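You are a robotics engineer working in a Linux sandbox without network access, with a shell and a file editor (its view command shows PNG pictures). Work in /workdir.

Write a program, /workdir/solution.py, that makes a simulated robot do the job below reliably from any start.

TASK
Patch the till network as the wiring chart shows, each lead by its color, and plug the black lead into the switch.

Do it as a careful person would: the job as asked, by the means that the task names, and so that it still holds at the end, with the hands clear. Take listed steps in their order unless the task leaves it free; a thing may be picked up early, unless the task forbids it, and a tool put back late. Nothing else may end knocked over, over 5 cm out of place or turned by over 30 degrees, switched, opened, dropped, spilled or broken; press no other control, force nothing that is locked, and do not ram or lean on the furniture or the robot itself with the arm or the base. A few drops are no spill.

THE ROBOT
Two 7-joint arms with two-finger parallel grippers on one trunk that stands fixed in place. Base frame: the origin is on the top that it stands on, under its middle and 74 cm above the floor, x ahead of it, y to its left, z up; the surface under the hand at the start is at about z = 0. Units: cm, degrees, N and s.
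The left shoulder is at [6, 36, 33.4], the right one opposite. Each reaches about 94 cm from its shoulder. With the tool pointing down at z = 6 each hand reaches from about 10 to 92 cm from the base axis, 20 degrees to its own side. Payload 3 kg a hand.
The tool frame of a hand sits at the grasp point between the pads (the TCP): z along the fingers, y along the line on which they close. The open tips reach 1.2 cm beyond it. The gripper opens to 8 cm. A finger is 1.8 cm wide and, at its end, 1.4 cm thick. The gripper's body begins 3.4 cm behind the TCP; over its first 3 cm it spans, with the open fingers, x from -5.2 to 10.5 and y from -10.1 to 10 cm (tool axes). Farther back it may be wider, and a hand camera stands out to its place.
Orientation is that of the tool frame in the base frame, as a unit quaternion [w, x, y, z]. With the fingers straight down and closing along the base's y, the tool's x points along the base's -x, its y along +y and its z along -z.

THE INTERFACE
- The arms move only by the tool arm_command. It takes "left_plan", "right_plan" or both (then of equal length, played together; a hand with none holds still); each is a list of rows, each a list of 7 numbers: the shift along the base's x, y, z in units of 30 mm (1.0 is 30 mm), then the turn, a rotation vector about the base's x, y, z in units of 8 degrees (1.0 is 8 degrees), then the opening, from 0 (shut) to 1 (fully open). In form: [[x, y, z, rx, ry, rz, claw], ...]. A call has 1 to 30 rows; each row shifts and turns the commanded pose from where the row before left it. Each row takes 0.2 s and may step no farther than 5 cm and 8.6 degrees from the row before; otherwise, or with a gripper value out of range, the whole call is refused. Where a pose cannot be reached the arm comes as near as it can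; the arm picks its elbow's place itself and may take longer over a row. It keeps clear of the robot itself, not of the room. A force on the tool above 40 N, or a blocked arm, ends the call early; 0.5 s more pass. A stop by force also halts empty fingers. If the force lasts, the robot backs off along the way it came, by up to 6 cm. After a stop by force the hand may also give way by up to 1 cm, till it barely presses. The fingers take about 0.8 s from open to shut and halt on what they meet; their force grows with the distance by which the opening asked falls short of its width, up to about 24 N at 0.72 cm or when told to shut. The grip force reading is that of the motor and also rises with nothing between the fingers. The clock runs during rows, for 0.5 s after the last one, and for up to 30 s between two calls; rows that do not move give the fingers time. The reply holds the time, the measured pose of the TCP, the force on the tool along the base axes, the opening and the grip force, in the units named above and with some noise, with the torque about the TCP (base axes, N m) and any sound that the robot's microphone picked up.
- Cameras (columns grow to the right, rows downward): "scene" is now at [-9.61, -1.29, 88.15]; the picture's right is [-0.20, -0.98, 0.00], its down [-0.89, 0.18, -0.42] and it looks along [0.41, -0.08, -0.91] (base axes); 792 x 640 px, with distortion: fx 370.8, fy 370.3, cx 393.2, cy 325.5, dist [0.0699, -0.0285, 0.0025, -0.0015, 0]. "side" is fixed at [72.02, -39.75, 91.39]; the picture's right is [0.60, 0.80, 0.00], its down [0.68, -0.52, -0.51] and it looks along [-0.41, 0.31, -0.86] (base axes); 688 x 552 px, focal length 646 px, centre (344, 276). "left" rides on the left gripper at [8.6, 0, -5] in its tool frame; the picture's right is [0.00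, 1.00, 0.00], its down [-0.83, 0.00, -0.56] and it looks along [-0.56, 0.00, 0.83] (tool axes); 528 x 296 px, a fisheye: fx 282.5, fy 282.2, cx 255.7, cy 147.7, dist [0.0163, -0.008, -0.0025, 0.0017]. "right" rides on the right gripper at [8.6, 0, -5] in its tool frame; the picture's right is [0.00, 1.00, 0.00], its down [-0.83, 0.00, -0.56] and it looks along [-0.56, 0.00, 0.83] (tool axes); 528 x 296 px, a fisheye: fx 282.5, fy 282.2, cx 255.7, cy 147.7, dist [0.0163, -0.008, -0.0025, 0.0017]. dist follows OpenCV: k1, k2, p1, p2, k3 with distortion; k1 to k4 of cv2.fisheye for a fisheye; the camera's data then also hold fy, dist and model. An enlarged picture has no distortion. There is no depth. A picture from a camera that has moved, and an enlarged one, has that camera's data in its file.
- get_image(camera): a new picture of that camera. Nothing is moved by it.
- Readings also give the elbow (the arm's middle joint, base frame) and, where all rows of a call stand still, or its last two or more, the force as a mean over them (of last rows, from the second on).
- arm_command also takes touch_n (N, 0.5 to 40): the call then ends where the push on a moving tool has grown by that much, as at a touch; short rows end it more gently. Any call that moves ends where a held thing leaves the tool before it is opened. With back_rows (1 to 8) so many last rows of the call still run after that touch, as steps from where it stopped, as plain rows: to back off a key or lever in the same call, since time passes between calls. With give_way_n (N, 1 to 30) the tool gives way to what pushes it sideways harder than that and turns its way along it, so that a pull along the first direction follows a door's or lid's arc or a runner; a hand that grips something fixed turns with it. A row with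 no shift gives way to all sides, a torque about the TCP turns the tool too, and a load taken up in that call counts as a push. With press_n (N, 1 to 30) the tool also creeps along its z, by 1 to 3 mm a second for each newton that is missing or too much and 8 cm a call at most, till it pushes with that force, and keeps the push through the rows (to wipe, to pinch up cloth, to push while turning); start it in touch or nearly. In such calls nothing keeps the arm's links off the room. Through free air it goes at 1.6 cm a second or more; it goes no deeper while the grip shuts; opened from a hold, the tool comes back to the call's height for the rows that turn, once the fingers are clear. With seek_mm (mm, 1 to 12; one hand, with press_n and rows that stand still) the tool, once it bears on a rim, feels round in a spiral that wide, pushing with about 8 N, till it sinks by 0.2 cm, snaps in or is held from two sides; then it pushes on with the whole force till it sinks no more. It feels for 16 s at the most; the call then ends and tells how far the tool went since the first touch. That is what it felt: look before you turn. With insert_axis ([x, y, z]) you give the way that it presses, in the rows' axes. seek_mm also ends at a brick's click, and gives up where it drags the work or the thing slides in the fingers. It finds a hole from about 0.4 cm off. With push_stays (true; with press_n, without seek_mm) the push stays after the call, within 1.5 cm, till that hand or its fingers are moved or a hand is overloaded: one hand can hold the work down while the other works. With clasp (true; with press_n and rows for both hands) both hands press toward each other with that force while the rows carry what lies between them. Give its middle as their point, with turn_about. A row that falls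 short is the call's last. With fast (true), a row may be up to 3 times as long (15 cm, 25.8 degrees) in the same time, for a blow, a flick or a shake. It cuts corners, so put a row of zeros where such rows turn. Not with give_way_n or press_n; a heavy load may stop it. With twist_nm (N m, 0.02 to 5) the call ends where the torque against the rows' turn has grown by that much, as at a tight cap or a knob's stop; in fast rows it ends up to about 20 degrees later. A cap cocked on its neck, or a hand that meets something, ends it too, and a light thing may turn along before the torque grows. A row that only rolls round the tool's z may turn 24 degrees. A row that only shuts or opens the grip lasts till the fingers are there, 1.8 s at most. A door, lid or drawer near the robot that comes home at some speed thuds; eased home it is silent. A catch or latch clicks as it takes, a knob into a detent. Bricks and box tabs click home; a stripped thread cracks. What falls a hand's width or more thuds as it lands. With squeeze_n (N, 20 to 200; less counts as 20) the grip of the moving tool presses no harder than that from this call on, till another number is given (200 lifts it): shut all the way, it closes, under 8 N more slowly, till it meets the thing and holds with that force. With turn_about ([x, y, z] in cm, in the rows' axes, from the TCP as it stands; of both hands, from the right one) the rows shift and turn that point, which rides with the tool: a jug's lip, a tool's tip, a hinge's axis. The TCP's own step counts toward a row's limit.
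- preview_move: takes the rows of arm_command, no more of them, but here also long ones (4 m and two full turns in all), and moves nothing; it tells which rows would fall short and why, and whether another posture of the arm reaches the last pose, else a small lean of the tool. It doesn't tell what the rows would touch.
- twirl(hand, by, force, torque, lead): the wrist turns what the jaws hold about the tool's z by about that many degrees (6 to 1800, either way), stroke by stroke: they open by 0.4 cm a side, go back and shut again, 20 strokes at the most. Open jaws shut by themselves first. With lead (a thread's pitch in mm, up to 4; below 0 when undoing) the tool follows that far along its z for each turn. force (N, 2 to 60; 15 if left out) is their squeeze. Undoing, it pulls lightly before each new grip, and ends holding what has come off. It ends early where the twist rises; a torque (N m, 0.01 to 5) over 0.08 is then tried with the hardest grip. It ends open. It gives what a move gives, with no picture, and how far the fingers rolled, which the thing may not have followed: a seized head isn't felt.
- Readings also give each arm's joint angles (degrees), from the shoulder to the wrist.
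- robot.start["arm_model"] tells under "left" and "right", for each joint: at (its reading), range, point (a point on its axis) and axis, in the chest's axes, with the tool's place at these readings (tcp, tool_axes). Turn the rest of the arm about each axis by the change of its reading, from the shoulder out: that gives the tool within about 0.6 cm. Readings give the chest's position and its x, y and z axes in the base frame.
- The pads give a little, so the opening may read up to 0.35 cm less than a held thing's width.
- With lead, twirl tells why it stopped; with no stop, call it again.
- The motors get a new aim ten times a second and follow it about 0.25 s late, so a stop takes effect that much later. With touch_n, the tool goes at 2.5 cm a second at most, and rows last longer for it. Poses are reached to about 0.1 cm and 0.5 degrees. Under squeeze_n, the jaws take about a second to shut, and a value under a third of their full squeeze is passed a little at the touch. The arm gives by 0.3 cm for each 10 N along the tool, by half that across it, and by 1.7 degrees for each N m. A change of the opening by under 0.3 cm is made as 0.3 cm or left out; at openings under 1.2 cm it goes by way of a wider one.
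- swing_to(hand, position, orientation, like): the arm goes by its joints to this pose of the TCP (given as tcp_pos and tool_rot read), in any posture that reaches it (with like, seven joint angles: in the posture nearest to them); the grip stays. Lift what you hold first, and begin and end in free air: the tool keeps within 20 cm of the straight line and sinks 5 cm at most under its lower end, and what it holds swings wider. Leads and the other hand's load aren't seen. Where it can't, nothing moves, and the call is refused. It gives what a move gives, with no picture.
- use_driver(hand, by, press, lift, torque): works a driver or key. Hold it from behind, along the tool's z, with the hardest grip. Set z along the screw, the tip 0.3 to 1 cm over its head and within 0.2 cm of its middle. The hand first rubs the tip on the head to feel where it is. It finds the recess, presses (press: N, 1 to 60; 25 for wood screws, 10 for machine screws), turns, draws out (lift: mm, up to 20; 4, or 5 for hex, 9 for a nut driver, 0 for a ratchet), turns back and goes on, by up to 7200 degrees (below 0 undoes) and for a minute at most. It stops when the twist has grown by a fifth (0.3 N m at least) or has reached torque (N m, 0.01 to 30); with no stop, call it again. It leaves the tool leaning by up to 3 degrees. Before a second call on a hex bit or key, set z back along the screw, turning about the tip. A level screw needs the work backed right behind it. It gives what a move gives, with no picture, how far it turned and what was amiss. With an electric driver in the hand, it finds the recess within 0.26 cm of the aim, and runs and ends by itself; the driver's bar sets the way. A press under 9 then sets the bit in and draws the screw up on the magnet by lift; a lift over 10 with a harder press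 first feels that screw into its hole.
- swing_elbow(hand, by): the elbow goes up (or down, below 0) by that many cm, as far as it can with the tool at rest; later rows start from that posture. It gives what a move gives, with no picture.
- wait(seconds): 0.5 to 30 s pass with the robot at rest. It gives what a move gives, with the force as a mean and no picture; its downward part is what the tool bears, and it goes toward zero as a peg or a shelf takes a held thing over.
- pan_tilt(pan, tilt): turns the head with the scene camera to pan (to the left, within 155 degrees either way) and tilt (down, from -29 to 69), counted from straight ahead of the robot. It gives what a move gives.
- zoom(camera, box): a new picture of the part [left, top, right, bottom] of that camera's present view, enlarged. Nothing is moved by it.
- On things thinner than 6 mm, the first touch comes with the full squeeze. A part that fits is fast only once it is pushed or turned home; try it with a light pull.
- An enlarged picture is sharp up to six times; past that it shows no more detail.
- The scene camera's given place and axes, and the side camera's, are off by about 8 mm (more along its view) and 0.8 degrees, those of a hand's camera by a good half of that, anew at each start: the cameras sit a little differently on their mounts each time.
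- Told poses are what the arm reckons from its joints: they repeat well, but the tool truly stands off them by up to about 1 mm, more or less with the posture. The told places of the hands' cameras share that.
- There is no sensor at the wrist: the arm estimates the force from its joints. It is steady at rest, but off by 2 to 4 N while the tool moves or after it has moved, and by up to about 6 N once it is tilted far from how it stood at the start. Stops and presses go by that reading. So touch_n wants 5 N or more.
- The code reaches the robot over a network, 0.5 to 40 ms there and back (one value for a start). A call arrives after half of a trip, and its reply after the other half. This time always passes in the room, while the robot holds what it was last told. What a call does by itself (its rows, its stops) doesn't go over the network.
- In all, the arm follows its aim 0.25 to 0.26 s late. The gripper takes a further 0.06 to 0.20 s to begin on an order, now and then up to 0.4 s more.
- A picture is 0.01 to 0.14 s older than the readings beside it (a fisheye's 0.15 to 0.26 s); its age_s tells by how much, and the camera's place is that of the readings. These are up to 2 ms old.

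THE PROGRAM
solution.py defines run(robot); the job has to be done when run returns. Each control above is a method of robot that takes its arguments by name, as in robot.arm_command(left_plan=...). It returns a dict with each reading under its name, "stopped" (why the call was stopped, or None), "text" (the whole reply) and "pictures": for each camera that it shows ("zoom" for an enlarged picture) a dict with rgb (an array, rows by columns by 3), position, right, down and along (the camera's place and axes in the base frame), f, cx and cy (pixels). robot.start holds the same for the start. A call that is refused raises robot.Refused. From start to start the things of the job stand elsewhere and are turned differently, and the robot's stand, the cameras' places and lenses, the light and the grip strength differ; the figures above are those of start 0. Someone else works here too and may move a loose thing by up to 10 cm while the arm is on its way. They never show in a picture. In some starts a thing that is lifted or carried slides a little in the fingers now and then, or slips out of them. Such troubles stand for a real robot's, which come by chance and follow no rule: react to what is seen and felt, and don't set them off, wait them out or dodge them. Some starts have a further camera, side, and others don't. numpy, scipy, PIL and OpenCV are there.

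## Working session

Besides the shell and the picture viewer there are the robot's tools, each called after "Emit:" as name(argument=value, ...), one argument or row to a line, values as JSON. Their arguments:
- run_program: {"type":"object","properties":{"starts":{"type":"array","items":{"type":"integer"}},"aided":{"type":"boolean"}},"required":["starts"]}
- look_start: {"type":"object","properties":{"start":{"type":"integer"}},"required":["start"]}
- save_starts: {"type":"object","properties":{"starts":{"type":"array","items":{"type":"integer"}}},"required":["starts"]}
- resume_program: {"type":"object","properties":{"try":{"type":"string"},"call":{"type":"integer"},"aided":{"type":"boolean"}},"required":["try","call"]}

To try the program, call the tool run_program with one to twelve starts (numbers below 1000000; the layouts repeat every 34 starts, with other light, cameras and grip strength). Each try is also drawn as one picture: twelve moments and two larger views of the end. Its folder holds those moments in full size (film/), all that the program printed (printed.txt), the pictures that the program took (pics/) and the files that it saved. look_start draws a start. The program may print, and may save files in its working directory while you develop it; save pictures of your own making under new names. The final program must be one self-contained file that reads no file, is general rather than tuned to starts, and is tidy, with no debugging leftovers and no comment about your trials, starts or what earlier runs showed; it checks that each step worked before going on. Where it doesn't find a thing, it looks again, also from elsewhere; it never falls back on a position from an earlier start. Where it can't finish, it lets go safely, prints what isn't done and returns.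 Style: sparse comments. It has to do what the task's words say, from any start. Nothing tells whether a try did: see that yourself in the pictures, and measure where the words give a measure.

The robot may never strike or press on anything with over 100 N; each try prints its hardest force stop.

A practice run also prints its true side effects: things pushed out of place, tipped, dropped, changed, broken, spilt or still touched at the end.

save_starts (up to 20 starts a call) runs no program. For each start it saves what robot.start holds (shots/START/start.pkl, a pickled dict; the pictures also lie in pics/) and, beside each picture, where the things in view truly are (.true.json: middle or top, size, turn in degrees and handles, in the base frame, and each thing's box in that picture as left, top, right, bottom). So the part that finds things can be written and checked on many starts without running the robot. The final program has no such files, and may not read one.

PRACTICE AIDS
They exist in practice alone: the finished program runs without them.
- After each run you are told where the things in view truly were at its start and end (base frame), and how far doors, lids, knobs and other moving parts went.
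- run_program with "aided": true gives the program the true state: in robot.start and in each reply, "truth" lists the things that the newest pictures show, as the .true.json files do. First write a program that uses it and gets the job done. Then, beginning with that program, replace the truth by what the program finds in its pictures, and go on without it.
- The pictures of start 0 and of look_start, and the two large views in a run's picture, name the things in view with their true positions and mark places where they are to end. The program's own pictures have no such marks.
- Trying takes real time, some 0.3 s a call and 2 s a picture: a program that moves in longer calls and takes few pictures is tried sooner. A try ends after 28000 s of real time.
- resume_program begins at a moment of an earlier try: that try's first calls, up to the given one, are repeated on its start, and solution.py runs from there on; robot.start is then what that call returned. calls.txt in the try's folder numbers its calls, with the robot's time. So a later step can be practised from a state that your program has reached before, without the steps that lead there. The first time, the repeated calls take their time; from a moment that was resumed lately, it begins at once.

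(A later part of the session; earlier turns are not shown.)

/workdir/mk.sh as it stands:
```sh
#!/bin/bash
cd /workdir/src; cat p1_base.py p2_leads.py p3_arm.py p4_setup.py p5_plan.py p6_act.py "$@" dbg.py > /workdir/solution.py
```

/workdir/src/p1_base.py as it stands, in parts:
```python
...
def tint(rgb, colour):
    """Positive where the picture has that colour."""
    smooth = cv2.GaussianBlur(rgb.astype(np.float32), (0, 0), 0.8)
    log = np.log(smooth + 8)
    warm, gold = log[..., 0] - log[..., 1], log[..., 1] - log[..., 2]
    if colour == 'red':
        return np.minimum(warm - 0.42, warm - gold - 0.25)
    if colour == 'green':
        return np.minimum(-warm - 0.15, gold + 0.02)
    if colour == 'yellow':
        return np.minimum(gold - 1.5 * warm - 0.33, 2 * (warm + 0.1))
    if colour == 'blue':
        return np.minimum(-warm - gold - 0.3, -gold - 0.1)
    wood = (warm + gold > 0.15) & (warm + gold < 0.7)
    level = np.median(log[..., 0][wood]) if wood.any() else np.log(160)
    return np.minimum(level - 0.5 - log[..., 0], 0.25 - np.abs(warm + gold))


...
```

View /workdir/start0/pics/000_scene.png

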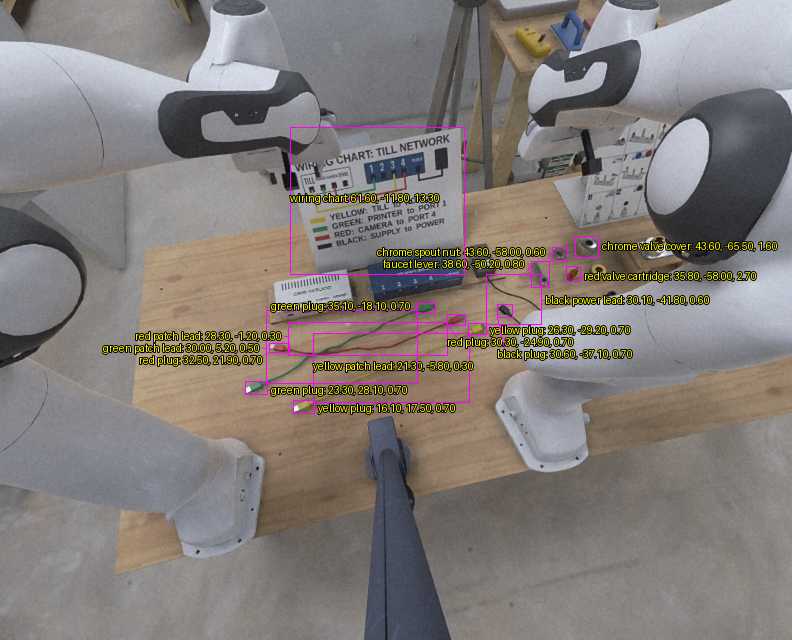

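```bash
cd /workdir; python - <<'E'
import re
s=open('src/p1_base.py').read()
s=s.replace("return np.minimum(level - 0.5 - log[..., 0], 0.25 - np.abs(warm + gold))","return np.minimum(level - 0.5 - log[..., 0], 0.3 - np.abs(warm) - np.abs(gold))")
open('src/p1_base.py','w').write(s)
E
./mk.sh; python tmp/t_survey.py 2>&1 | cut -c1-220
```

```text
    option 13.7 yellow 0 [-14.25  -6.9   82.95] plug right [-14.36  -8.3    1.58  82.95   0.     5.  ] 3.0 True
    option 16.4 yellow 6 [-19.73 -55.5  -93.24] plug right [-19.65 -54.11   1.33 -93.24   0.     0.  ] 3.0 True
    option 22.1 green 1 [-18.9    3.29  88.18] plug right [-18.8    1.78   1.87  88.18   7.     9.  ] 3.0 True
    option 22.8 green 4 [-16.84 -45.73 -80.  ] plug right [-17.09 -44.35   1.85 -80.     0.     0.  ] 3.0 True
    option 5.0 red 2 [-8.19  7.16 95.56] plug right [-8.1   5.56  1.75 95.56 14.   -5.  ] 3.0 True
    option 6.4 red 7 [ -2.72 -41.31 -82.14] plug right [ -3.2  -39.96   1.97 -82.14   0.    16.  ] 2.2 True
    option 7.5 black 8 [ -3.86 -47.33  10.72] plug right [ -5.23 -47.59   1.33  10.72   0.     0.  ] 3.0 True
009_start7 0.5712766647338867 0.9688141345977783
    option 25.1 yellow 6 [-21.62 -50.98 -90.87] plug right [-21.6  -49.58   1.33  89.13   0.     0.  ] 3.0 False
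    option 20.5 green 4 [-18.   -44.42 -88.64] plug right [-18.04 -43.02   1.85  91.36   0.     0.  ] 3.0 False
    option 6.5 red 2 [-6.65 12.06 95.  ] plug left [-6.53 10.66  1.33 95.    0.    0.  ] 3.0 False
    option 10.0 red 7 [ -2.04 -37.03 -83.57] drag right [ -2.28 -35.79   2.62   0.     5.     0.  ] 0.0 False
    option 7.5 black 8 [ -4.08 -53.12  18.85] plug left [ -5.4  -53.57   1.33  18.85   0.     0.  ] 3.0 True
009_start8 0.42423462867736816 0.4649207592010498
 destinations [(array([-15.62, -50.98, -15.87]), np.float64(4.3), np.True_, np.float64(1.0)), (array([-17.62, -50.98, -15.87]), np.float64(4.5), np.True_, np.float64(0.96))]
   for yellow 6 0.5090830326080322
 destinations [(array([-12.  , -44.42, -13.64]), np.float64(4.3), np.True_, np.float64(1.0)), (array([-12.  , -46.42, -13.64]), np.float64(4.4), np.True_, np.float64(1.0))]
   for green 4 0.6407592296600342
 destinations [(array([-10.65,  12.06,  95.  ]), np.float64(18.8), np.False_, np.float64(0.0)), (array([-10.65,  14.06,  95.  ]), np.float64(18.9), np.False_, np.float64(0.0))]
   for red 2 0.6155083179473877
 destinations [(array([-10.04, -43.03, -23.57]), np.float64(4.9), np.True_, np.float64(1.0)), (array([-10.04, -45.03, -23.57]), np.float64(5.1), np.True_, np.float64(1.0))]
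   for red 7 0.7029955387115479
    option 13.6 yellow 0 [-13.97   6.42  90.  ] plug right [-13.92   5.02   1.58  90.     0.     5.  ] 3.0 True
    option 13.9 yellow 6 [-14.36 -43.1  -90.4 ] plug left [-14.35 -41.7    1.33 -90.4    0.     0.  ] 3.0 True
    option 18.1 green 1 [-17.15  -7.31  82.86] plug right [-17.33  -8.7    1.33  82.86   0.     0.  ] 3.0 True
    option 32.3 green 4 [-22.77 -56.81 -94.58] cable left [-21.77 -45.66   1.26 -97.58   0.     0.  ] 2.0 False
    option 9.0 red 2 [-1.94  2.09 89.76] drag right [-2.05  0.84  2.62  0.    5.    0.  ] 0.0 False
    option 11.4 red 7 [ -0.94 -47.67 -89.72] drag left [ -1.41 -46.43   2.62   0.     5.     0.  ] 0.0 False
    option 7.9 black 8 [ -7.39 -53.01  20.59] plug left [ -8.7  -53.51   1.33  20.59   0.     0.  ] 3.0 True
009_start11 0.6709201335906982 0.747525691986084
 destinations [(array([ -14.77,  -48.81, -109.58]), np.float64(4.2), np.True_, np.float64(1.0)), (array([-22.77, -42.81, -94.58]), np.float64(4.3), np.True_, np.float64(1.0))]
   for green 4 0.48642396926879883
 destinations [(array([-7.94, 10.09, 89.76]), np.float64(3.3), np.True_, np.float64(0.85)), (array([-9.94, 10.09, 89.76]), np.float64(3.9), np.True_, np.float64(0.81))]
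   for red 2 0.46418309211730957
 destinations [(array([ -14.94,  -49.67, -104.72]), np.float64(2.1), np.True_, np.float64(1.0)), (array([ -12.94,  -49.67, -104.72]), np.float64(2.3), np.True_, np.float64(0.96))]
   for red 7 0.42592382431030273
    option 10.0 yellow 6 [ -2.28 -33.93 -85.44] drag left [ -2.49 -32.68   2.62   0.     5.     0.  ] 0.0 False
    option 23.7 green 4 [-10.39 -33.58 -89.48] plug left [-10.4  -32.18   1.33 -89.48   0.     0.  ] 3.0 False
    option 10.6 red 7 [ -4.93 -41.11 -88.81] plug left [ -5.13 -39.72   2.04 -88.81   0.     9.  ] 3.0 True
    option 14.7 black 8 [ -3.66 -46.25  18.82] plug right [ -4.99 -46.7    1.85  18.82   0.     0.  ] 3.0 True
009_start27 0.3317074775695801 0.49681782722473145
 destinations [(array([ -14.28,  -43.93, -100.44]), np.float64(2.8), np.True_, np.float64(0.96)), (array([ -14.28,  -41.93, -100.44]), np.float64(3.0), np.True_, np.float64(0.93))]
   for yellow 6 0.48547959327697754
 destinations [(array([ -8.39, -37.58, -14.48]), np.float64(4.3), np.True_, np.float64(1.0)), (array([-10.39, -37.58, -14.48]), np.float64(4.3), np.True_, np.float64(1.0))]
   for green 4 0.4575674533843994
```

Emit:
run_program(
  starts=[0],
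  aided=true,
)

```text
start 0: the program ran to its end; ended at 1023 s after 687 calls; force stops 0; side effects: none; picture: runs/011_start0/film.png
truly, at the start (base frame, cm): yellow patch lead middle [21.3, -5.8, 0.3]; yellow plug middle [16.1, 17.5, 0.7], turned 12.0 degrees; yellow plug middle [26.3, -29.2, 0.7], turned -168.0 degrees; green patch lead middle [30.0, 5.2, 0.5]; green plug middle [23.3, 28.1, 0.7], turned 14.0 degrees; green plug middle [35.1, -18.1, 0.7], turned -174.0 degrees; red patch lead middle [28.3, -1.2, 0.3]; red plug middle [32.5, 21.9, 0.7], turned -24.0 degrees; red plug middle [30.3, -24.9, 0.7], turned -169.0 degrees; black power lead middle [30.1, -41.8, 0.6]; black plug middle [30.6, -37.1, 0.7], turned -62.0 degrees; chrome spout nut middle [43.6, -58.0, 0.6], turned -90.0 degrees; faucet lever middle [38.6, -50.2, 0.8], turned 0.0 degrees; wiring chart middle [61.6, -11.8, 13.3], turned -88.0 degrees; red valve cartridge middle [35.8, -58.0, 2.7], turned -70.0 degrees; chrome valve cover middle [43.6, -65.5, 1.6], turned -90.0 degrees
truly, at the end (base frame, cm): yellow patch lead middle [22.3, 5.3, 1.0]; yellow plug middle [38.9, 17.1, 3.4], turned -89.0 degrees; yellow plug middle [20.1, -16.1, 0.7], turned -166.0 degrees; green patch lead middle [23.1, -1.3, 1.6]; green plug middle [38.9, 12.7, 3.4], turned -89.0 degrees; green plug middle [14.5, -21.8, 1.0], turned 157.0 degrees; red patch lead middle [28.3, -5.3, 1.6]; red plug middle [38.9, 8.3, 3.4], turned -89.0 degrees; red plug middle [38.9, -19.9, 3.4], turned -91.0 degrees; black power lead middle [27.0, -33.8, 0.6]; black plug middle [25.1, -22.3, 0.7], turned -42.0 degrees; red valve cartridge middle [35.8, -58.0, 2.7], turned -70.0 degrees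; chrome valve cover middle [43.6, -65.5, 1.6], turned -90.0 degrees; bonnet nut middle [35.8, -65.5, 0.8], turned -90.0 degrees; rubber valve seat middle [28.0, -65.5, 0.8], turned -90.0 degrees; blue index button middle [28.0, -58.0, 0.6], turned -90.0 degrees
truly, parts that move: line laser power switch turns from 0 (shut) to 50 (open) degrees: -0 at the start, -0 to -0 on the way, -0 at the end
 2, 7} home {0, 1, 2, 7}
[635 946s]    option 10.0 black 8 [ -9.36 -37.52  29.12] drag left [-10.56 -38.13   2.62   0.     5.     0.  ] 0.0 False
[635 946s] DO black 8 drag left [-10.56 -38.13   2.62   0.     5.     0.  ] False
[639 955s]    fit [ -9.19 -37.45   0.7   27.79   0.     0.  ] [ -9.49 -37.55   0.67  28.47   0.37  -9.03] 0.664 [('black', array([ -9.62, -37.51,   0.71,  28.85,   0.  ]))]
[640 955s]    plan drag [-10.69 -38.15   2.58   0.     5.     0.  ] 0.0 11.0
[642 958s]    fit [ -8.99 -37.5    0.7   24.61   0.     0.  ] [ -9.51 -37.55   0.72  28.06   1.3   -3.84] 0.855 [('black', array([ -9.62, -37.51,   0.71,  28.85,   0.  ]))]
[643 958s]    plan drag [-10.72 -38.13   2.62   0.     5.     0.  ] 0.0 11.0
[645 961s]    down [ 0.11 -0.04  0.12  0.31  0.04 -0.02] [-0.2  0.2  3.4]
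[651 971s] plugged {0, 1, 2, 7} home {0, 1, 2, 7}
[651 971s]    option 13.4 black 8 [-14.29 -37.41  50.  ] cable left [ -18.01  -41.94    1.42 -126.25   12.      0.  ] 2.0 False
[651 971s] DO black 8 cable left [ -18.01  -41.94    1.42 -126.25   12.      0.  ] False
[656 979s]    plan cable [ -17.92  -42.      1.42 -121.94   12.      0.  ] 2.0 14.428
[659 981s]    plan cable [ -17.94  -41.99    1.42 -123.38   12.      0.  ] 2.0 14.423
[661 984s]    down [-0.03 -0.06  0.05  0.04  0.01 -0.23] [ 0.5 -0.7  1.4]
[662 985s]    width 0.3
[663 987s] destinations [(array([-10.21, -39.47,  20.  ]), np.float64(2.9), np.True_, np.float64(0.96)), (array([ -8.21, -41.47,  20.  ]), np.float64(3.4), np.True_, np.float64(1.0))]
[671 1000s] plugged {0, 1, 2, 7} home {0, 1, 2, 7}
[671 1000s]    option 11.2 black 8 [-10.11 -39.02  29.44] drag left [-11.31 -39.63   2.62   0.     5.     0.  ] 0.0 False
[671 1000s] DO black 8 drag left [-11.31 -39.63   2.62   0.     5.     0.  ] False
[675 1008s]    fit [ -9.85 -38.95   0.7   27.56   0.     0.  ] [-10.04 -39.02   0.55  28.82   3.35  -6.96] 0.688 [('black', array([-10.22, -38.9 ,   0.71,  28.85,   0.  ]))]
[676 1008s]    plan drag [-11.24 -39.62   2.4    0.     5.     0.  ] 0.0 12.183
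[678 1009s]    fit [ -9.74 -38.91   0.7   27.     0.     0.  ] [-10.12 -39.     0.64  27.12  -0.89  -2.5 ] 0.881 [('black', array([-10.22, -38.9 ,   0.71,  28.85,   0.  ]))]
[679 1009s]    plan drag [-11.33 -39.57   2.59   0.     5.     0.  ] 0.0 12.192
[681 1013s]    down [-0.03  0.05  0.17 -0.15  0.04  0.  ] [-0.9  0.1  5. ]
[687 1023s] plugged {0, 1, 2, 7} home {0, 1, 2, 7}
Not done: yellow in PORT 3, green in PORT 1, black in POWER
real 1058 cpu 57 calls 688
```

```bash
cd /workdir; cut -c1-330 runs/011_start0/printed.txt | head -170
```

```text
[20 23s] adjust 16 16 0.001 [39.53 17.   -0.    0.1   0.    0.  ] [0. 0. 0.] [ 0.15 -0.36 -0.65  0.08 -0.02  0.29  0.    0.   -0.   -0.   -0.    0.  ] 0.02
[33 44s] adjust 32 32 0.001 [39.43 17.07 -0.01  0.15  0.    0.  ] [-0.   -0.01 -0.  ] [ 0.21 -0.42 -0.69  0.04 -0.02  0.29  0.27  0.3  -0.63  0.25  0.16  0.06] 0.029
[37 51s] scene fix 8 [ 0.07  0.02 -0.18  0.56  0.01  0.63] 0.521
[38 51s] plugged set() home set()
[38 51s]    option 12.6 yellow 0 [-23.19   0.57 101.67] plug right [-22.9   -0.8    1.33 101.67   0.     0.  ] 3.0 True
[38 51s]    option 15.1 yellow 6 [-12.92 -47.06 -77.19] plug left [-13.23 -45.69   1.33 -77.19   0.     0.  ] 3.0 True
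[38 51s]    option 3.6 green 1 [-16.22  11.63 103.87] plug right [-15.87  10.21   1.43 103.87   7.     0.  ] 3.0 True
[38 51s]    option 5.9 green 4 [ -4.15 -35.94 -83.6 ] plug left [ -4.54 -34.57   1.95 -83.6    0.    13.  ] 3.0 True
[38 51s]    option 9.6 red 2 [-6.64  5.34 65.74] plug right [-7.33  4.12  1.77 65.74  0.   -9.  ] 3.0 True
[38 51s]    option 10.2 red 7 [ -9.03 -42.71 -79.22] plug left [ -9.42 -41.36   1.77 -79.22   0.     9.  ] 3.0 True
[38 51s] DO green 1 plug right [-15.87  10.21   1.43 103.87   7.     0.  ] True
   REFUSED swing_to it found no way there; nothing moved
it found no way there; nothing moved; looking again
[42 57s] plugged set() home set()
[42 57s]    option 12.6 yellow 0 [-23.27   0.57 103.08] plug right [-22.95  -0.79   1.33 103.08   0.     0.  ] 3.0 True
[42 57s]    option 15.1 yellow 6 [-12.93 -47.05 -77.21] plug left [-13.24 -45.68   1.33 -77.21   0.     0.  ] 3.0 True
[42 57s]    option 6.1 green 1 [-16.21  11.66 103.5 ] plug right [-15.87  10.24   1.43 103.5    7.     0.  ] 3.0 True
[42 57s]    option 5.9 green 4 [ -4.13 -35.95 -82.86] plug left [ -4.53 -34.59   1.95 -82.86   0.    13.  ] 3.0 True
[42 57s]    option 9.6 red 2 [-6.65  5.34 65.89] plug right [-7.34  4.12  1.77 65.89  0.   -9.  ] 3.0 True
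[42 57s]    option 10.2 red 7 [ -9.03 -42.69 -79.  ] plug left [ -9.42 -41.34   1.77 -79.     0.     9.  ] 3.0 True
[42 57s] DO green 4 plug left [ -4.53 -34.59   1.95 -82.86   0.    13.  ] True
[46 65s]    fit [ -4.02 -36.07   0.7  -82.45   0.     0.  ] [ -4.05 -35.89   0.57 -82.84   0.89   4.69] 0.85 [('green', array([-16.25,  11.65,   0.71, 103.85,   0.  ])), ('green', array([ -4.36, -35.76,   0.71, -84.15,   0.  ]))]
the green lead cannot be taken that way; looking again
[50 72s] plugged set() home set()
[50 72s]    option 12.6 yellow 0 [-23.24   0.51 102.5 ] plug right [-22.94  -0.86   1.33 102.5    0.     0.  ] 3.0 True
[50 72s]    option 15.0 yellow 6 [-12.88 -47.05 -76.91] plug left [-13.2  -45.69   1.33 -76.91   0.     0.  ] 3.0 True
[50 72s]    option 6.1 green 1 [-16.21  11.67 103.55] plug right [-15.87  10.25   1.43 103.55   7.     0.  ] 3.0 True
[50 72s]    option 10.8 green 4 [ -4.15 -35.95 -83.89] drag left [ -4.39 -34.71   2.62   0.     5.     0.  ] 0.0 False
[50 72s]    option 9.6 red 2 [-6.64  5.34 65.74] plug right [-7.33  4.12  1.77 65.74  0.   -9.  ] 3.0 True
[50 72s]    option 10.2 red 7 [ -9.03 -42.69 -79.  ] plug left [ -9.42 -41.34   1.77 -79.     0.     9.  ] 3.0 True
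[50 72s] DO green 1 plug right [-15.87  10.25   1.43 103.55   7.     0.  ] True
   REFUSED swing_to it found no way there; nothing moved
it found no way there; nothing moved; looking again
[54 79s] plugged set() home set()
[54 79s]    option 12.5 yellow 0 [-23.16   0.45 100.83] plug right [-22.9   -0.92   1.33 100.83   0.     0.  ] 3.0 True
[54 79s]    option 15.1 yellow 6 [-12.93 -47.05 -77.21] plug left [-13.24 -45.68   1.33 -77.21   0.     0.  ] 3.0 True
[54 79s]    option 8.4 green 1 [-16.21  11.66 103.5 ] cable right [-14.84   5.62   1.26 102.     0.     0.  ] 2.0 False
[54 79s]    option 8.4 green 4 [ -4.15 -35.94 -83.6 ] plug left [ -4.54 -34.57   1.95 -83.6    0.    13.  ] 3.0 True
[54 79s]    option 9.6 red 2 [-6.66  5.35 66.04] plug right [-7.35  4.13  1.77 66.04  0.   -9.  ] 3.0 True
[54 79s]    option 10.2 red 7 [ -9.03 -42.69 -79.  ] plug left [ -9.42 -41.34   1.77 -79.     0.     9.  ] 3.0 True
[54 79s] DO green 1 cable right [-14.84   5.62   1.26 102.     0.     0.  ] False
[59 87s]    plan cable [-14.82   5.62   1.26 104.86   0.     0.  ] 2.0 8.975
[62 88s]    plan cable [-14.82   5.62   1.26 104.15   0.     0.  ] 2.0 8.975
[64 91s]    down [-0.05  0.04 -0.01 -0.01 -0.16  0.02] [-0.6  1.3  0. ]
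[65 92s]    width 0.43
[66 95s] destinations [(array([-10.28,  13.64, 103.5 ]), np.float64(1.3), np.True_, np.float64(1.0)), (array([-10.28,  13.64,  88.5 ]), np.float64(1.3), np.True_, np.float64(1.0))]
[74 107s] plugged set() home set()
[74 107s]    option 12.6 yellow 0 [-23.27   0.7  102.5 ] plug right [-22.97  -0.67   1.33 102.5    0.     0.  ] 3.0 True
[74 107s]    option 15.1 yellow 6 [-12.93 -47.05 -77.34] plug left [-13.23 -45.68   1.33 -77.34   0.     0.  ] 3.0 True
[74 107s]    option 7.3 green 1 [-10.08  14.1  102.69] plug right [ -9.77  12.73   1.33 102.69   0.     0.  ] 3.0 True
[74 107s]    option 10.5 green 4 [ -4.42 -34.47 -83.09] drag left [ -4.67 -33.23   2.62   0.     5.     0.  ] 0.0 False
[74 107s]    option 14.7 red 2 [-6.52  5.44 65.  ] cable right [-10.81  -4.88   1.26  74.     0.     0.  ] 2.0 False
[74 107s]    option 10.2 red 7 [ -9.03 -42.71 -79.06] plug left [ -9.42 -41.36   1.77 -79.06   0.     9.  ] 3.0 True
[74 107s] DO green 1 plug right [ -9.77  12.73   1.33 102.69   0.     0.  ] True
[78 117s]    fit [-10.25  14.39   0.7   99.88   0.     0.  ] [-10.23  14.16   0.62 100.53   0.03   1.21] 0.894 [('green', array([-10.21,  13.95,   0.81, 100.85,   7.  ])), ('green', array([ -4.56, -34.35,   0.71, -84.15,   0.  ]))]
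[79 117s]    plan plug [ -9.98  12.78   1.85 100.53   0.     0.  ] 3.0 9.032
[81 119s]    fit [-10.27  14.52   0.7  100.14   0.     0.  ] [-10.2   14.14   0.56 100.48  -5.7   -0.35] 1.0 [('green', array([-10.21,  13.95,   0.81, 100.85,   7.  ])), ('green', array([ -4.56, -34.35,   0.71, -84.15,   0.  ]))]
[82 119s]    plan plug [ -9.95  12.77   1.33 100.48   0.     0.  ] 3.0 7.725
[84 122s]    down [ 0.1   0.05  0.01  0.24 -0.16  0.02] [-0.5  0.  -0.1]
[85 123s]    width 1.46
[87 125s]    held [ 1.41 -0.04 -0.76 -0.76 -7.99  0.52] 0.98 1.46 [-10.14  14.17   5.74  99.96  -8.15   0.53] [('green', array([-10.1 ,  13.95,   5.91,  99.85,   7.  ])), ('green', array([ -4.66, -33.95,   0.71, -84.15,   0.  ]))]
[91 131s]    held [ 1.31 -0.06 -0.69  0.23 -8.35  0.71] 0.99 1.46 [-3.73 -4.51  2.73  1.29 -0.45 -0.1 ] [('green', array([-3.74, -4.45,  2.71,  0.85, -1.  ])), ('green', array([ -2.5 , -39.46,   0.71, -56.15,   1.  ]))]
[91 131s]    port [ 0.  -4.4  3.4] None
[93 134s]    ready [ 0.05  0.03 -0.02 -0.31  0.14  0.01]
   # 94 stopped in row 5 (right hand): it sank and bears again, or is held from two sides; the commanded pose is now the measured one ['heard: snap', 'stopped in row 5 (right hand): it sank and bears again, or is held from two sides; the commanded pose is now the measured one']
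[94 138s]    push ['time_s: 137.5', 'the right tool went since the first touch: [0.9, 0.02, 0.04]', 'heard: snap', 'stopped in row 5 (right hand): it sank and bears again, or is held from two sides; the commanded pose is now the measured one']
[94 138s]    depth 1.439 True [ 1.94  0.01  0.01  0.16 -1.13 -0.37] [-0.4  0.8 -0.4] [('green', array([ 0.06, -4.37,  3.41, -0.15,  0.  ])), ('green', array([ -2.47, -39.44,   0.71, -53.15,   0.  ]))]
[99 146s] plugged {1} home {1}
[99 146s]    option 12.6 yellow 0 [-23.28   0.68 102.69] plug right [-22.97  -0.69   1.33 102.69   0.     0.  ] 3.0 True
[99 146s]    option 15.0 yellow 6 [-12.89 -47.05 -76.91] plug left [-13.21 -45.69   1.33 -76.91   0.     0.  ] 3.0 True
[99 146s]    option 10.6 green 4 [ -2.17 -39.74 -51.94] drag left [ -3.05 -38.76   2.62   0.     5.     0.  ] 0.0 False
[99 146s]    option 9.6 red 2 [-6.6   5.3  66.04] plug right [-7.29  4.08  1.77 66.04  0.   -9.  ] 3.0 True
[99 146s]    option 10.2 red 7 [ -9.03 -42.69 -79.  ] plug left [ -9.42 -41.34   1.77 -79.     0.     9.  ] 3.0 True
[99 146s] DO red 2 plug right [-7.29  4.08  1.77 66.04  0.   -9.  ] True
[103 155s]    fit [-6.49  5.56  0.7  64.58  0.    0.  ] [-6.63  5.36  0.57 65.07 -3.02 -1.07] 0.946 [('red', array([-6.67,  5.4 ,  0.71, 65.85,  0.  ])), ('red', array([ -9.13, -42.54,   0.71, -79.15,   0.  ]))]
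[104 155s]    plan plug [-7.35  4.15  1.77 65.07  0.   -9.  ] 3.0 5.005
[106 156s]    fit [-6.36  5.69  0.7  63.28  0.    0.  ] [-6.6   5.38  0.58 65.39 -1.56  0.27] 0.972 [('red', array([-6.67,  5.4 ,  0.71, 65.85,  0.  ])), ('red', array([ -9.13, -42.54,   0.71, -79.15,   0.  ]))]
[107 156s]    plan plug [-7.32  4.17  1.77 65.39  0.   -9.  ] 3.0 5.074
[109 160s]    down [-0.01  0.04  0.04 -0.19  0.03  0.12] [ 0.   1.1 -1.3]
[110 160s]    width 1.46
[112 162s]    held [ 1.55  0.03 -1.3   0.36  0.8   5.75] 1.0 1.46 [-6.77  5.62  5.16 65.67  0.76 -3.13] [('red', array([-6.87,  5.39,  5.31, 64.85,  0.  ])), ('red', array([ -9.34, -42.04,   0.71, -80.15,   0.  ]))]
[116 167s]    held [ 1.52 -0.03 -1.28  0.46  0.31  5.23] 0.99 1.46 [-3.76 -8.94  3.12  0.29 -0.65 -0.61] [('red', array([-3.96, -8.86,  3.21, -0.15,  1.  ])), ('red', array([ -8.17, -43.98,   0.71, -62.15,   0.  ]))]
[116 167s]    port [ 0.  -8.8  3.4] None
[118 169s]    ready [-0.03 -0.01 -0.04 -0.14 -0.17 -0.05]
   # 119 stopped in row 5 (right hand): it sank and bears again, or is held from two sides; the commanded pose is now the measured one ['heard: snap', 'stopped in row 5 (right hand): it sank and bears again, or is held from two sides; the commanded pose is now the measured one']
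[119 175s]    push ['time_s: 175.1', 'the right tool went since the first touch: [0.72, -0.04, -0.03]', 'heard: snap', 'stopped in row 5 (right hand): it sank and bears again, or is held from two sides; the commanded pose is now the measured one']
[119 175s]    depth 1.56 True [ 2.06 -0.01 -0.09  0.3  -0.87  1.56] [-2.09  2.11 -0.3 ] [('red', array([ 0.04, -8.77,  3.41, -0.15,  1.  ])), ('red', array([ -8.12, -44.05,   0.71, -57.15,   0.  ]))]
[124 183s] plugged {1, 2} home {1, 2}
[124 183s]    option 12.6 yellow 0 [-23.26   0.62 103.  ] plug right [-22.95  -0.75   1.33 103.     0.     0.  ] 3.0 True
[124 183s]    option 15.0 yellow 6 [-12.89 -47.04 -76.91] plug left [-13.21 -45.67   1.33 -76.91   0.     0.  ] 3.0 True
[124 183s]    option 9.2 green 4 [ -2.09 -39.94 -45.36] cable left [-10.15 -30.82   1.26 -53.61   0.     0.  ] 2.0 False
[124 183s]    option 10.2 red 7 [ -7.82 -44.32 -56.3 ] plug left [ -8.71 -43.23   1.77 -56.3    0.     9.  ] 3.0 True
[124 183s] DO green 4 cable left [-10.15 -30.82   1.26 -53.61   0.     0.  ] False
[129 192s]    plan cable [-10.01 -30.72   1.26 -55.73   0.     0.  ] 2.0 10.214
[132 193s]    plan cable [-10.01 -30.72   1.26 -54.31   0.     0.  ] 2.0 10.214
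[134 196s]    down [ 0.01 -0.05  0.04 -0.09  0.15  0.21] [ 0.3 -0.9  2.8]
[135 197s]    width 0.42
[136 200s] destinations [(array([-24.  , -33.86, -90.36]), np.float64(4.1), np.True_, np.float64(1.0)), (array([-24.  , -31.86, -90.36]), np.float64(4.4), np.True_, np.float64(1.0))]
[144 213s] plugged {1, 2} home {1, 2}
[144 213s]    option 12.6 yellow 0 [-23.26   0.73 101.  ] plug right [-22.99  -0.65   1.33 101.     0.     0.  ] 3.0 True
[144 213s]    option 15.0 yellow 6 [-12.8  -46.89 -69.63] plug left [-13.29 -45.58   1.33 -69.63   0.     0.  ] 3.0 True
[144 213s]    option 11.8 green 4 [-27.71 -37.19 -94.55] plug left [-27.59 -35.74   1.43 -94.55   7.     0.  ] 3.0 True
[144 213s]    option 1.5 red 7 [-10.85 -40.69 -62.74] plug left [-11.49 -39.44   1.33 -62.74   0.     0.  ] 3.0 True
[144 213s] DO red 7 plug left [-11.49 -39.44   1.33 -62.74   0.     0.  ] True
[148 222s]    fit [-10.85 -40.67   0.7  -62.33   0.     0.  ] [-10.98 -40.47   0.66 -62.95   2.89   0.45] 0.867 [('red', array([ 0.04, -8.77,  3.41, -0.15,  1.  ])), ('red', array([-11.07, -40.48,   0.71, -63.15,   0.  ]))]
[149 222s]    plan plug [-11.62 -39.22   1.33 -62.95   0.     0.  ] 3.0 2.5
[151 224s]    fit [-10.7  -40.97   0.7  -62.79   0.     0.  ] [-10.97 -40.51   0.67 -63.29  -2.89  -0.16] 1.0 [('red', array([ 0.04, -8.77,  3.41, -0.15,  1.  ])), ('red', array([-11.07, -40.48,   0.71, -63.15,   0.  ]))]
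[152 224s]    plan plug [-11.6  -39.26   1.37 -63.29   0.     0.  ] 3.0 2.5
[154 227s]    down [ 0.02  0.07 -0.06  0.12 -0.12  0.2 ] [-0.  -0.1  1.6]
[155 228s]    width 1.46
[157 230s]    held [  1.49   0.11  -1.04   1.11 -11.99   0.9 ] 0.863 1.46 [-10.79 -40.44   5.48 -62.02 -12.1    1.11] [('red', array([ 0.04, -8.78,  3.41, -1.15,  0.  ])), ('red', array([-10.97, -40.38,   5.91, -63.15,   0.  ]))]
[161 235s]    held [ 1.6  -0.05 -0.65  0.19  1.53  0.32] 0.971 1.46 [ -3.7  -37.21   2.87  -0.93  13.59  -0.2 ] [('red', array([ 0.04, -8.78,  3.41, -1.15,  0.  ])), ('red', array([ -3.83, -37.17,   2.81,  -1.15, -14.  ]))]
[161 235s]    port [ -0.   -37.01   3.4 ] None
[163 237s]    ready [-0.03  0.06 -0.07 -0.07 -0.08 -0.14]
   # 164 stopped in row 5 (left hand): it sank and bears again, or is held from two sides; the commanded pose is now the measured one ['heard: snap', 'stopped in row 5 (left hand): it sank and bears again, or is held from two sides; the commanded pose is now the measured one']
[164 241s]    push ['time_s: 240.9', 'the left tool went since the first touch: [0.9, -0.02, 0.01]', 'heard: snap', 'stopped in row 5 (left hand): it sank and bears again, or is held from two sides; the commanded pose is now the measured one']
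[164 241s]    depth 1.484 True [ 1.98 -0.03 -0.07 -0.06 -0.65  0.55] [-3.3  -0.99  0.2 ] [('red', array([ 0.04, -8.78,  3.41, -1.15,  0.  ])), ('red', array([ -0.03, -36.97,   3.41,  -0.15,   0.  ]))]
[169 249s] plugged {1, 2, 7} home {1, 2, 7}
[169 249s]    option 6.6 yellow 0 [-23.23   0.56 101.25] plug right [-22.96  -0.81   1.33 101.25   0.     0.  ] 3.0 True
[169 249s]    option 9.0 yellow 6 [-12.84 -46.91 -70.  ] plug left [-13.32 -45.59   1.33 -70.     0.     0.  ] 3.0 True
[169 249s]    option 8.1 green 4 [-28.8  -38.22 -99.5 ] plug left [-28.52 -36.57   2.03 -99.5   14.     0.  ] 3.0 True
[169 249s] DO yellow 0 plug right [-22.96  -0.81   1.33 101.25   0.     0.  ] True
[173 257s]    fit [-23.47   1.38   0.7  100.38   0.     0.  ] [-23.44   1.23   0.5  100.55   2.17  -0.75] 0.973 [('yellow', array([-23.34,   1.08,   0.71, 100.85,   0.  ])), ('yellow', array([-13.06, -46.6 ,   0.71, -71.15,   0.  ]))]
[174 257s]    plan plug [-23.18  -0.15   1.33 100.55   0.     0.  ] 3.0 3.483
[176 259s]    fit [-23.47   1.58   0.7   99.85   0.     0.  ] [-23.42   1.2    0.57 100.55  -0.18  -0.24] 1.0 [('yellow', array([-23.34,   1.08,   0.71, 100.85,   0.  ])), ('yellow', array([-13.06, -46.6 ,   0.71, -71.15,   0.  ]))]
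[177 259s]    plan plug [-23.16  -0.17   1.33 100.55   0.     0.  ] 3.0 3.213
[179 262s]    down [ 0.02 -0.08 -0.04  0.17  0.06 -0.25] [ 0.8  0.9 -1.5]
[180 263s]    width 1.46
[182 265s]    held [ 1.65 -0.01 -0.77 -0.05  0.04  0.33] 0.99 1.46 [-23.48   1.4    5.75 100.68   0.1    0.08] [('yellow', array([-23.44,   1.08,   5.91, 100.85,   0.  ])), ('yellow', array([-13.49, -46.01,   0.71, -74.15,   0.  ]))]
[186 270s]    held [ 1.61 -0.08 -0.74  0.3  -1.02  0.16] 0.904 1.46 [-3.76 -0.16  3.08  0.26 -1.02 -0.3 ] [('yellow', array([-3.93, -0.06,  3.31, -0.15,  0.  ])), ('yellow', array([-14.82, -40.02,   0.71, -79.15,   0.  ]))]
[186 270s]    port [0.  0.  3.4] None
[188 273s]    ready [ 0.02 -0.08 -0.01  0.38  0.01 -0.19]
   # 189 stopped in row 5 (right hand): it sank and bears again, or is held from two sides; the commanded pose is now the measured one ['heard: snap', 'stopped in row 5 (right hand): it sank and bears again, or is held from two sides; the commanded pose is now the measured one']
[189 277s]    push ['time_s: 277.3', 'the right tool went since the first touch: [0.91, 0.04, 0.02]', 'heard: snap', 'stopped in row 5 (right hand): it sank and bears again, or is held from two sides; the commanded pose is now the measured one']
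[189 277s]    depth 1.552 True [ 2.05 -0.03 -0.07  0.49 -1.25 -0.3 ] [-1.8  0.1 -0.6] [('yellow', array([ 0.07,  0.03,  3.41, -0.15,  2.  ])), ('yellow', array([-15.14, -38.82,   0.71, -81.15,   0.  ]))]
[194 287s] plugged {0, 1, 2, 7} home {0, 1, 2, 7}
[194 287s]    option 1.8 yellow 6 [-14.92 -38.92 -80.65] plug left [-15.15 -37.54   1.33 -80.65   0.     0.  ] 3.0 True
[194 287s]    option 12.7 green 4 [ -29.39  -38.75 -106.67] plug left [ -28.95  -37.28    1.51 -106.67   14.      0.  ] 3.0 True
[194 287s] DO yellow 6 plug left [-15.15 -37.54   1.33 -80.65   0.     0.  ] True
the left arm did not arrive (out of reach); looking again
[201 300s] plugged {0, 1, 2, 7} home {0, 1, 2, 7}
[201 300s]    option 4.3 yellow 6 [-14.93 -38.9  -80.65] plug left [-15.16 -37.52   1.33 -80.65   0.     0.  ] 3.0 True
[201 300s]    option 12.7 green 4 [ -29.4   -38.76 -107.29] plug left [ -28.95  -37.29    1.51 -107.29   14.      0.  ] 3.0 True
[201 300s] DO yellow 6 plug left [-15.16 -37.52   1.33 -80.65   0.     0.  ] True
the left arm did not arrive (out of reach); looking again
[208 313s] plugged {0, 1, 2, 7} home {0, 1, 2, 7}
[208 313s]    option 6.8 yellow 6 [-14.91 -38.94 -79.67] plug left [-15.16 -37.56   1.33 -79.67   0.     0.  ] 3.0 True
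[208 313s]    option 12.7 green 4 [ -29.4   -38.75 -106.96] plug left [ -28.95  -37.28    1.51 -106.96   14.      0.  ] 3.0 True
[208 313s] DO yellow 6 plug left [-15.16 -37.56   1.33 -79.67   0.     0.  ] True
the left arm did not arrive (out of reach); looking again
[215 328s] plugged {0, 1, 2, 7} home {0, 1, 2, 7}
[215 328s]    option 7.5 yellow 6 [-14.93 -38.93 -80.  ] cable left [-15.98 -32.82   1.26 -80.     0.     0.  ] 2.0 False
[215 328s]    option 12.7 green 4 [ -29.4   -38.75 -106.96] plug left [ -28.95  -37.28    1.51 -106.96   14.      0.  ] 3.0 True
[215 328s] DO yellow 6 cable left [-15.98 -32.82   1.26 -80.     0.     0.  ] False
[220 335s]    plan cable [-15.89 -32.8    1.26 -82.85   0.     0.  ] 2.0 8.5
[223 337s]    plan cable [-15.89 -32.8    1.26 -82.14   0.     0.  ] 2.0 8.5
[225 340s]    down [-0.04  0.04  0.03  0.1  -0.16  0.01] [ 0.2 -0.5  2.2]
[226 341s]    width 0.4
[227 343s] destinations [(array([-18.88, -34.92, -80.  ]), np.float64(1.7), np.True_, np.float64(1.0)), (array([-18.88, -34.92, -95.  ]), np.float64(1.7), np.True_, np.float64(1.0))]
[235 354s] plugged {0, 1, 2, 7} home {0, 1, 2, 7}
[235 354s]    option 8.5 yellow 6 [-18.81 -34.77 -80.63] cable left [-19.84 -28.66   1.26 -78.38   0.     0.  ] 2.0 False
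[235 354s]    option 12.6 green 4 [ -29.33  -38.25 -105.65] plug left [ -28.91  -36.77    1.51 -105.65   14.      0.  ] 3.0 True
[235 354s] DO yellow 6 cable left [-19.84 -28.66   1.26 -78.38   0.     0.  ] False
[240 362s]    plan cable [-19.75 -28.64   1.26 -82.66   0.     0.  ] 2.0 9.5
[243 363s]    plan cable [-19.75 -28.64   1.26 -82.66   0.     0.  ] 2.0 9.5
[245 366s]    down [-0.05  0.01  0.06  0.21 -0.25 -0.06] [-0.2  0.4  1.7]
[246 367s]    width 0.43
[247 370s] destinations [(array([-12.81, -40.77, -65.63]), np.float64(1.5), np.True_, np.float64(1.0)), (array([-12.81, -40.77, -80.63]), np.float64(1.8), np.True_, np.float64(1.0))]
[255 383s] plugged {0, 1, 2, 7} home {0, 1, 2, 7}
[255 383s]    option 9.2 yellow 6 [-13.64 -39.99 -80.33] plug left [-13.87 -38.61   1.33 -80.33   0.     0.  ] 3.0 True
```

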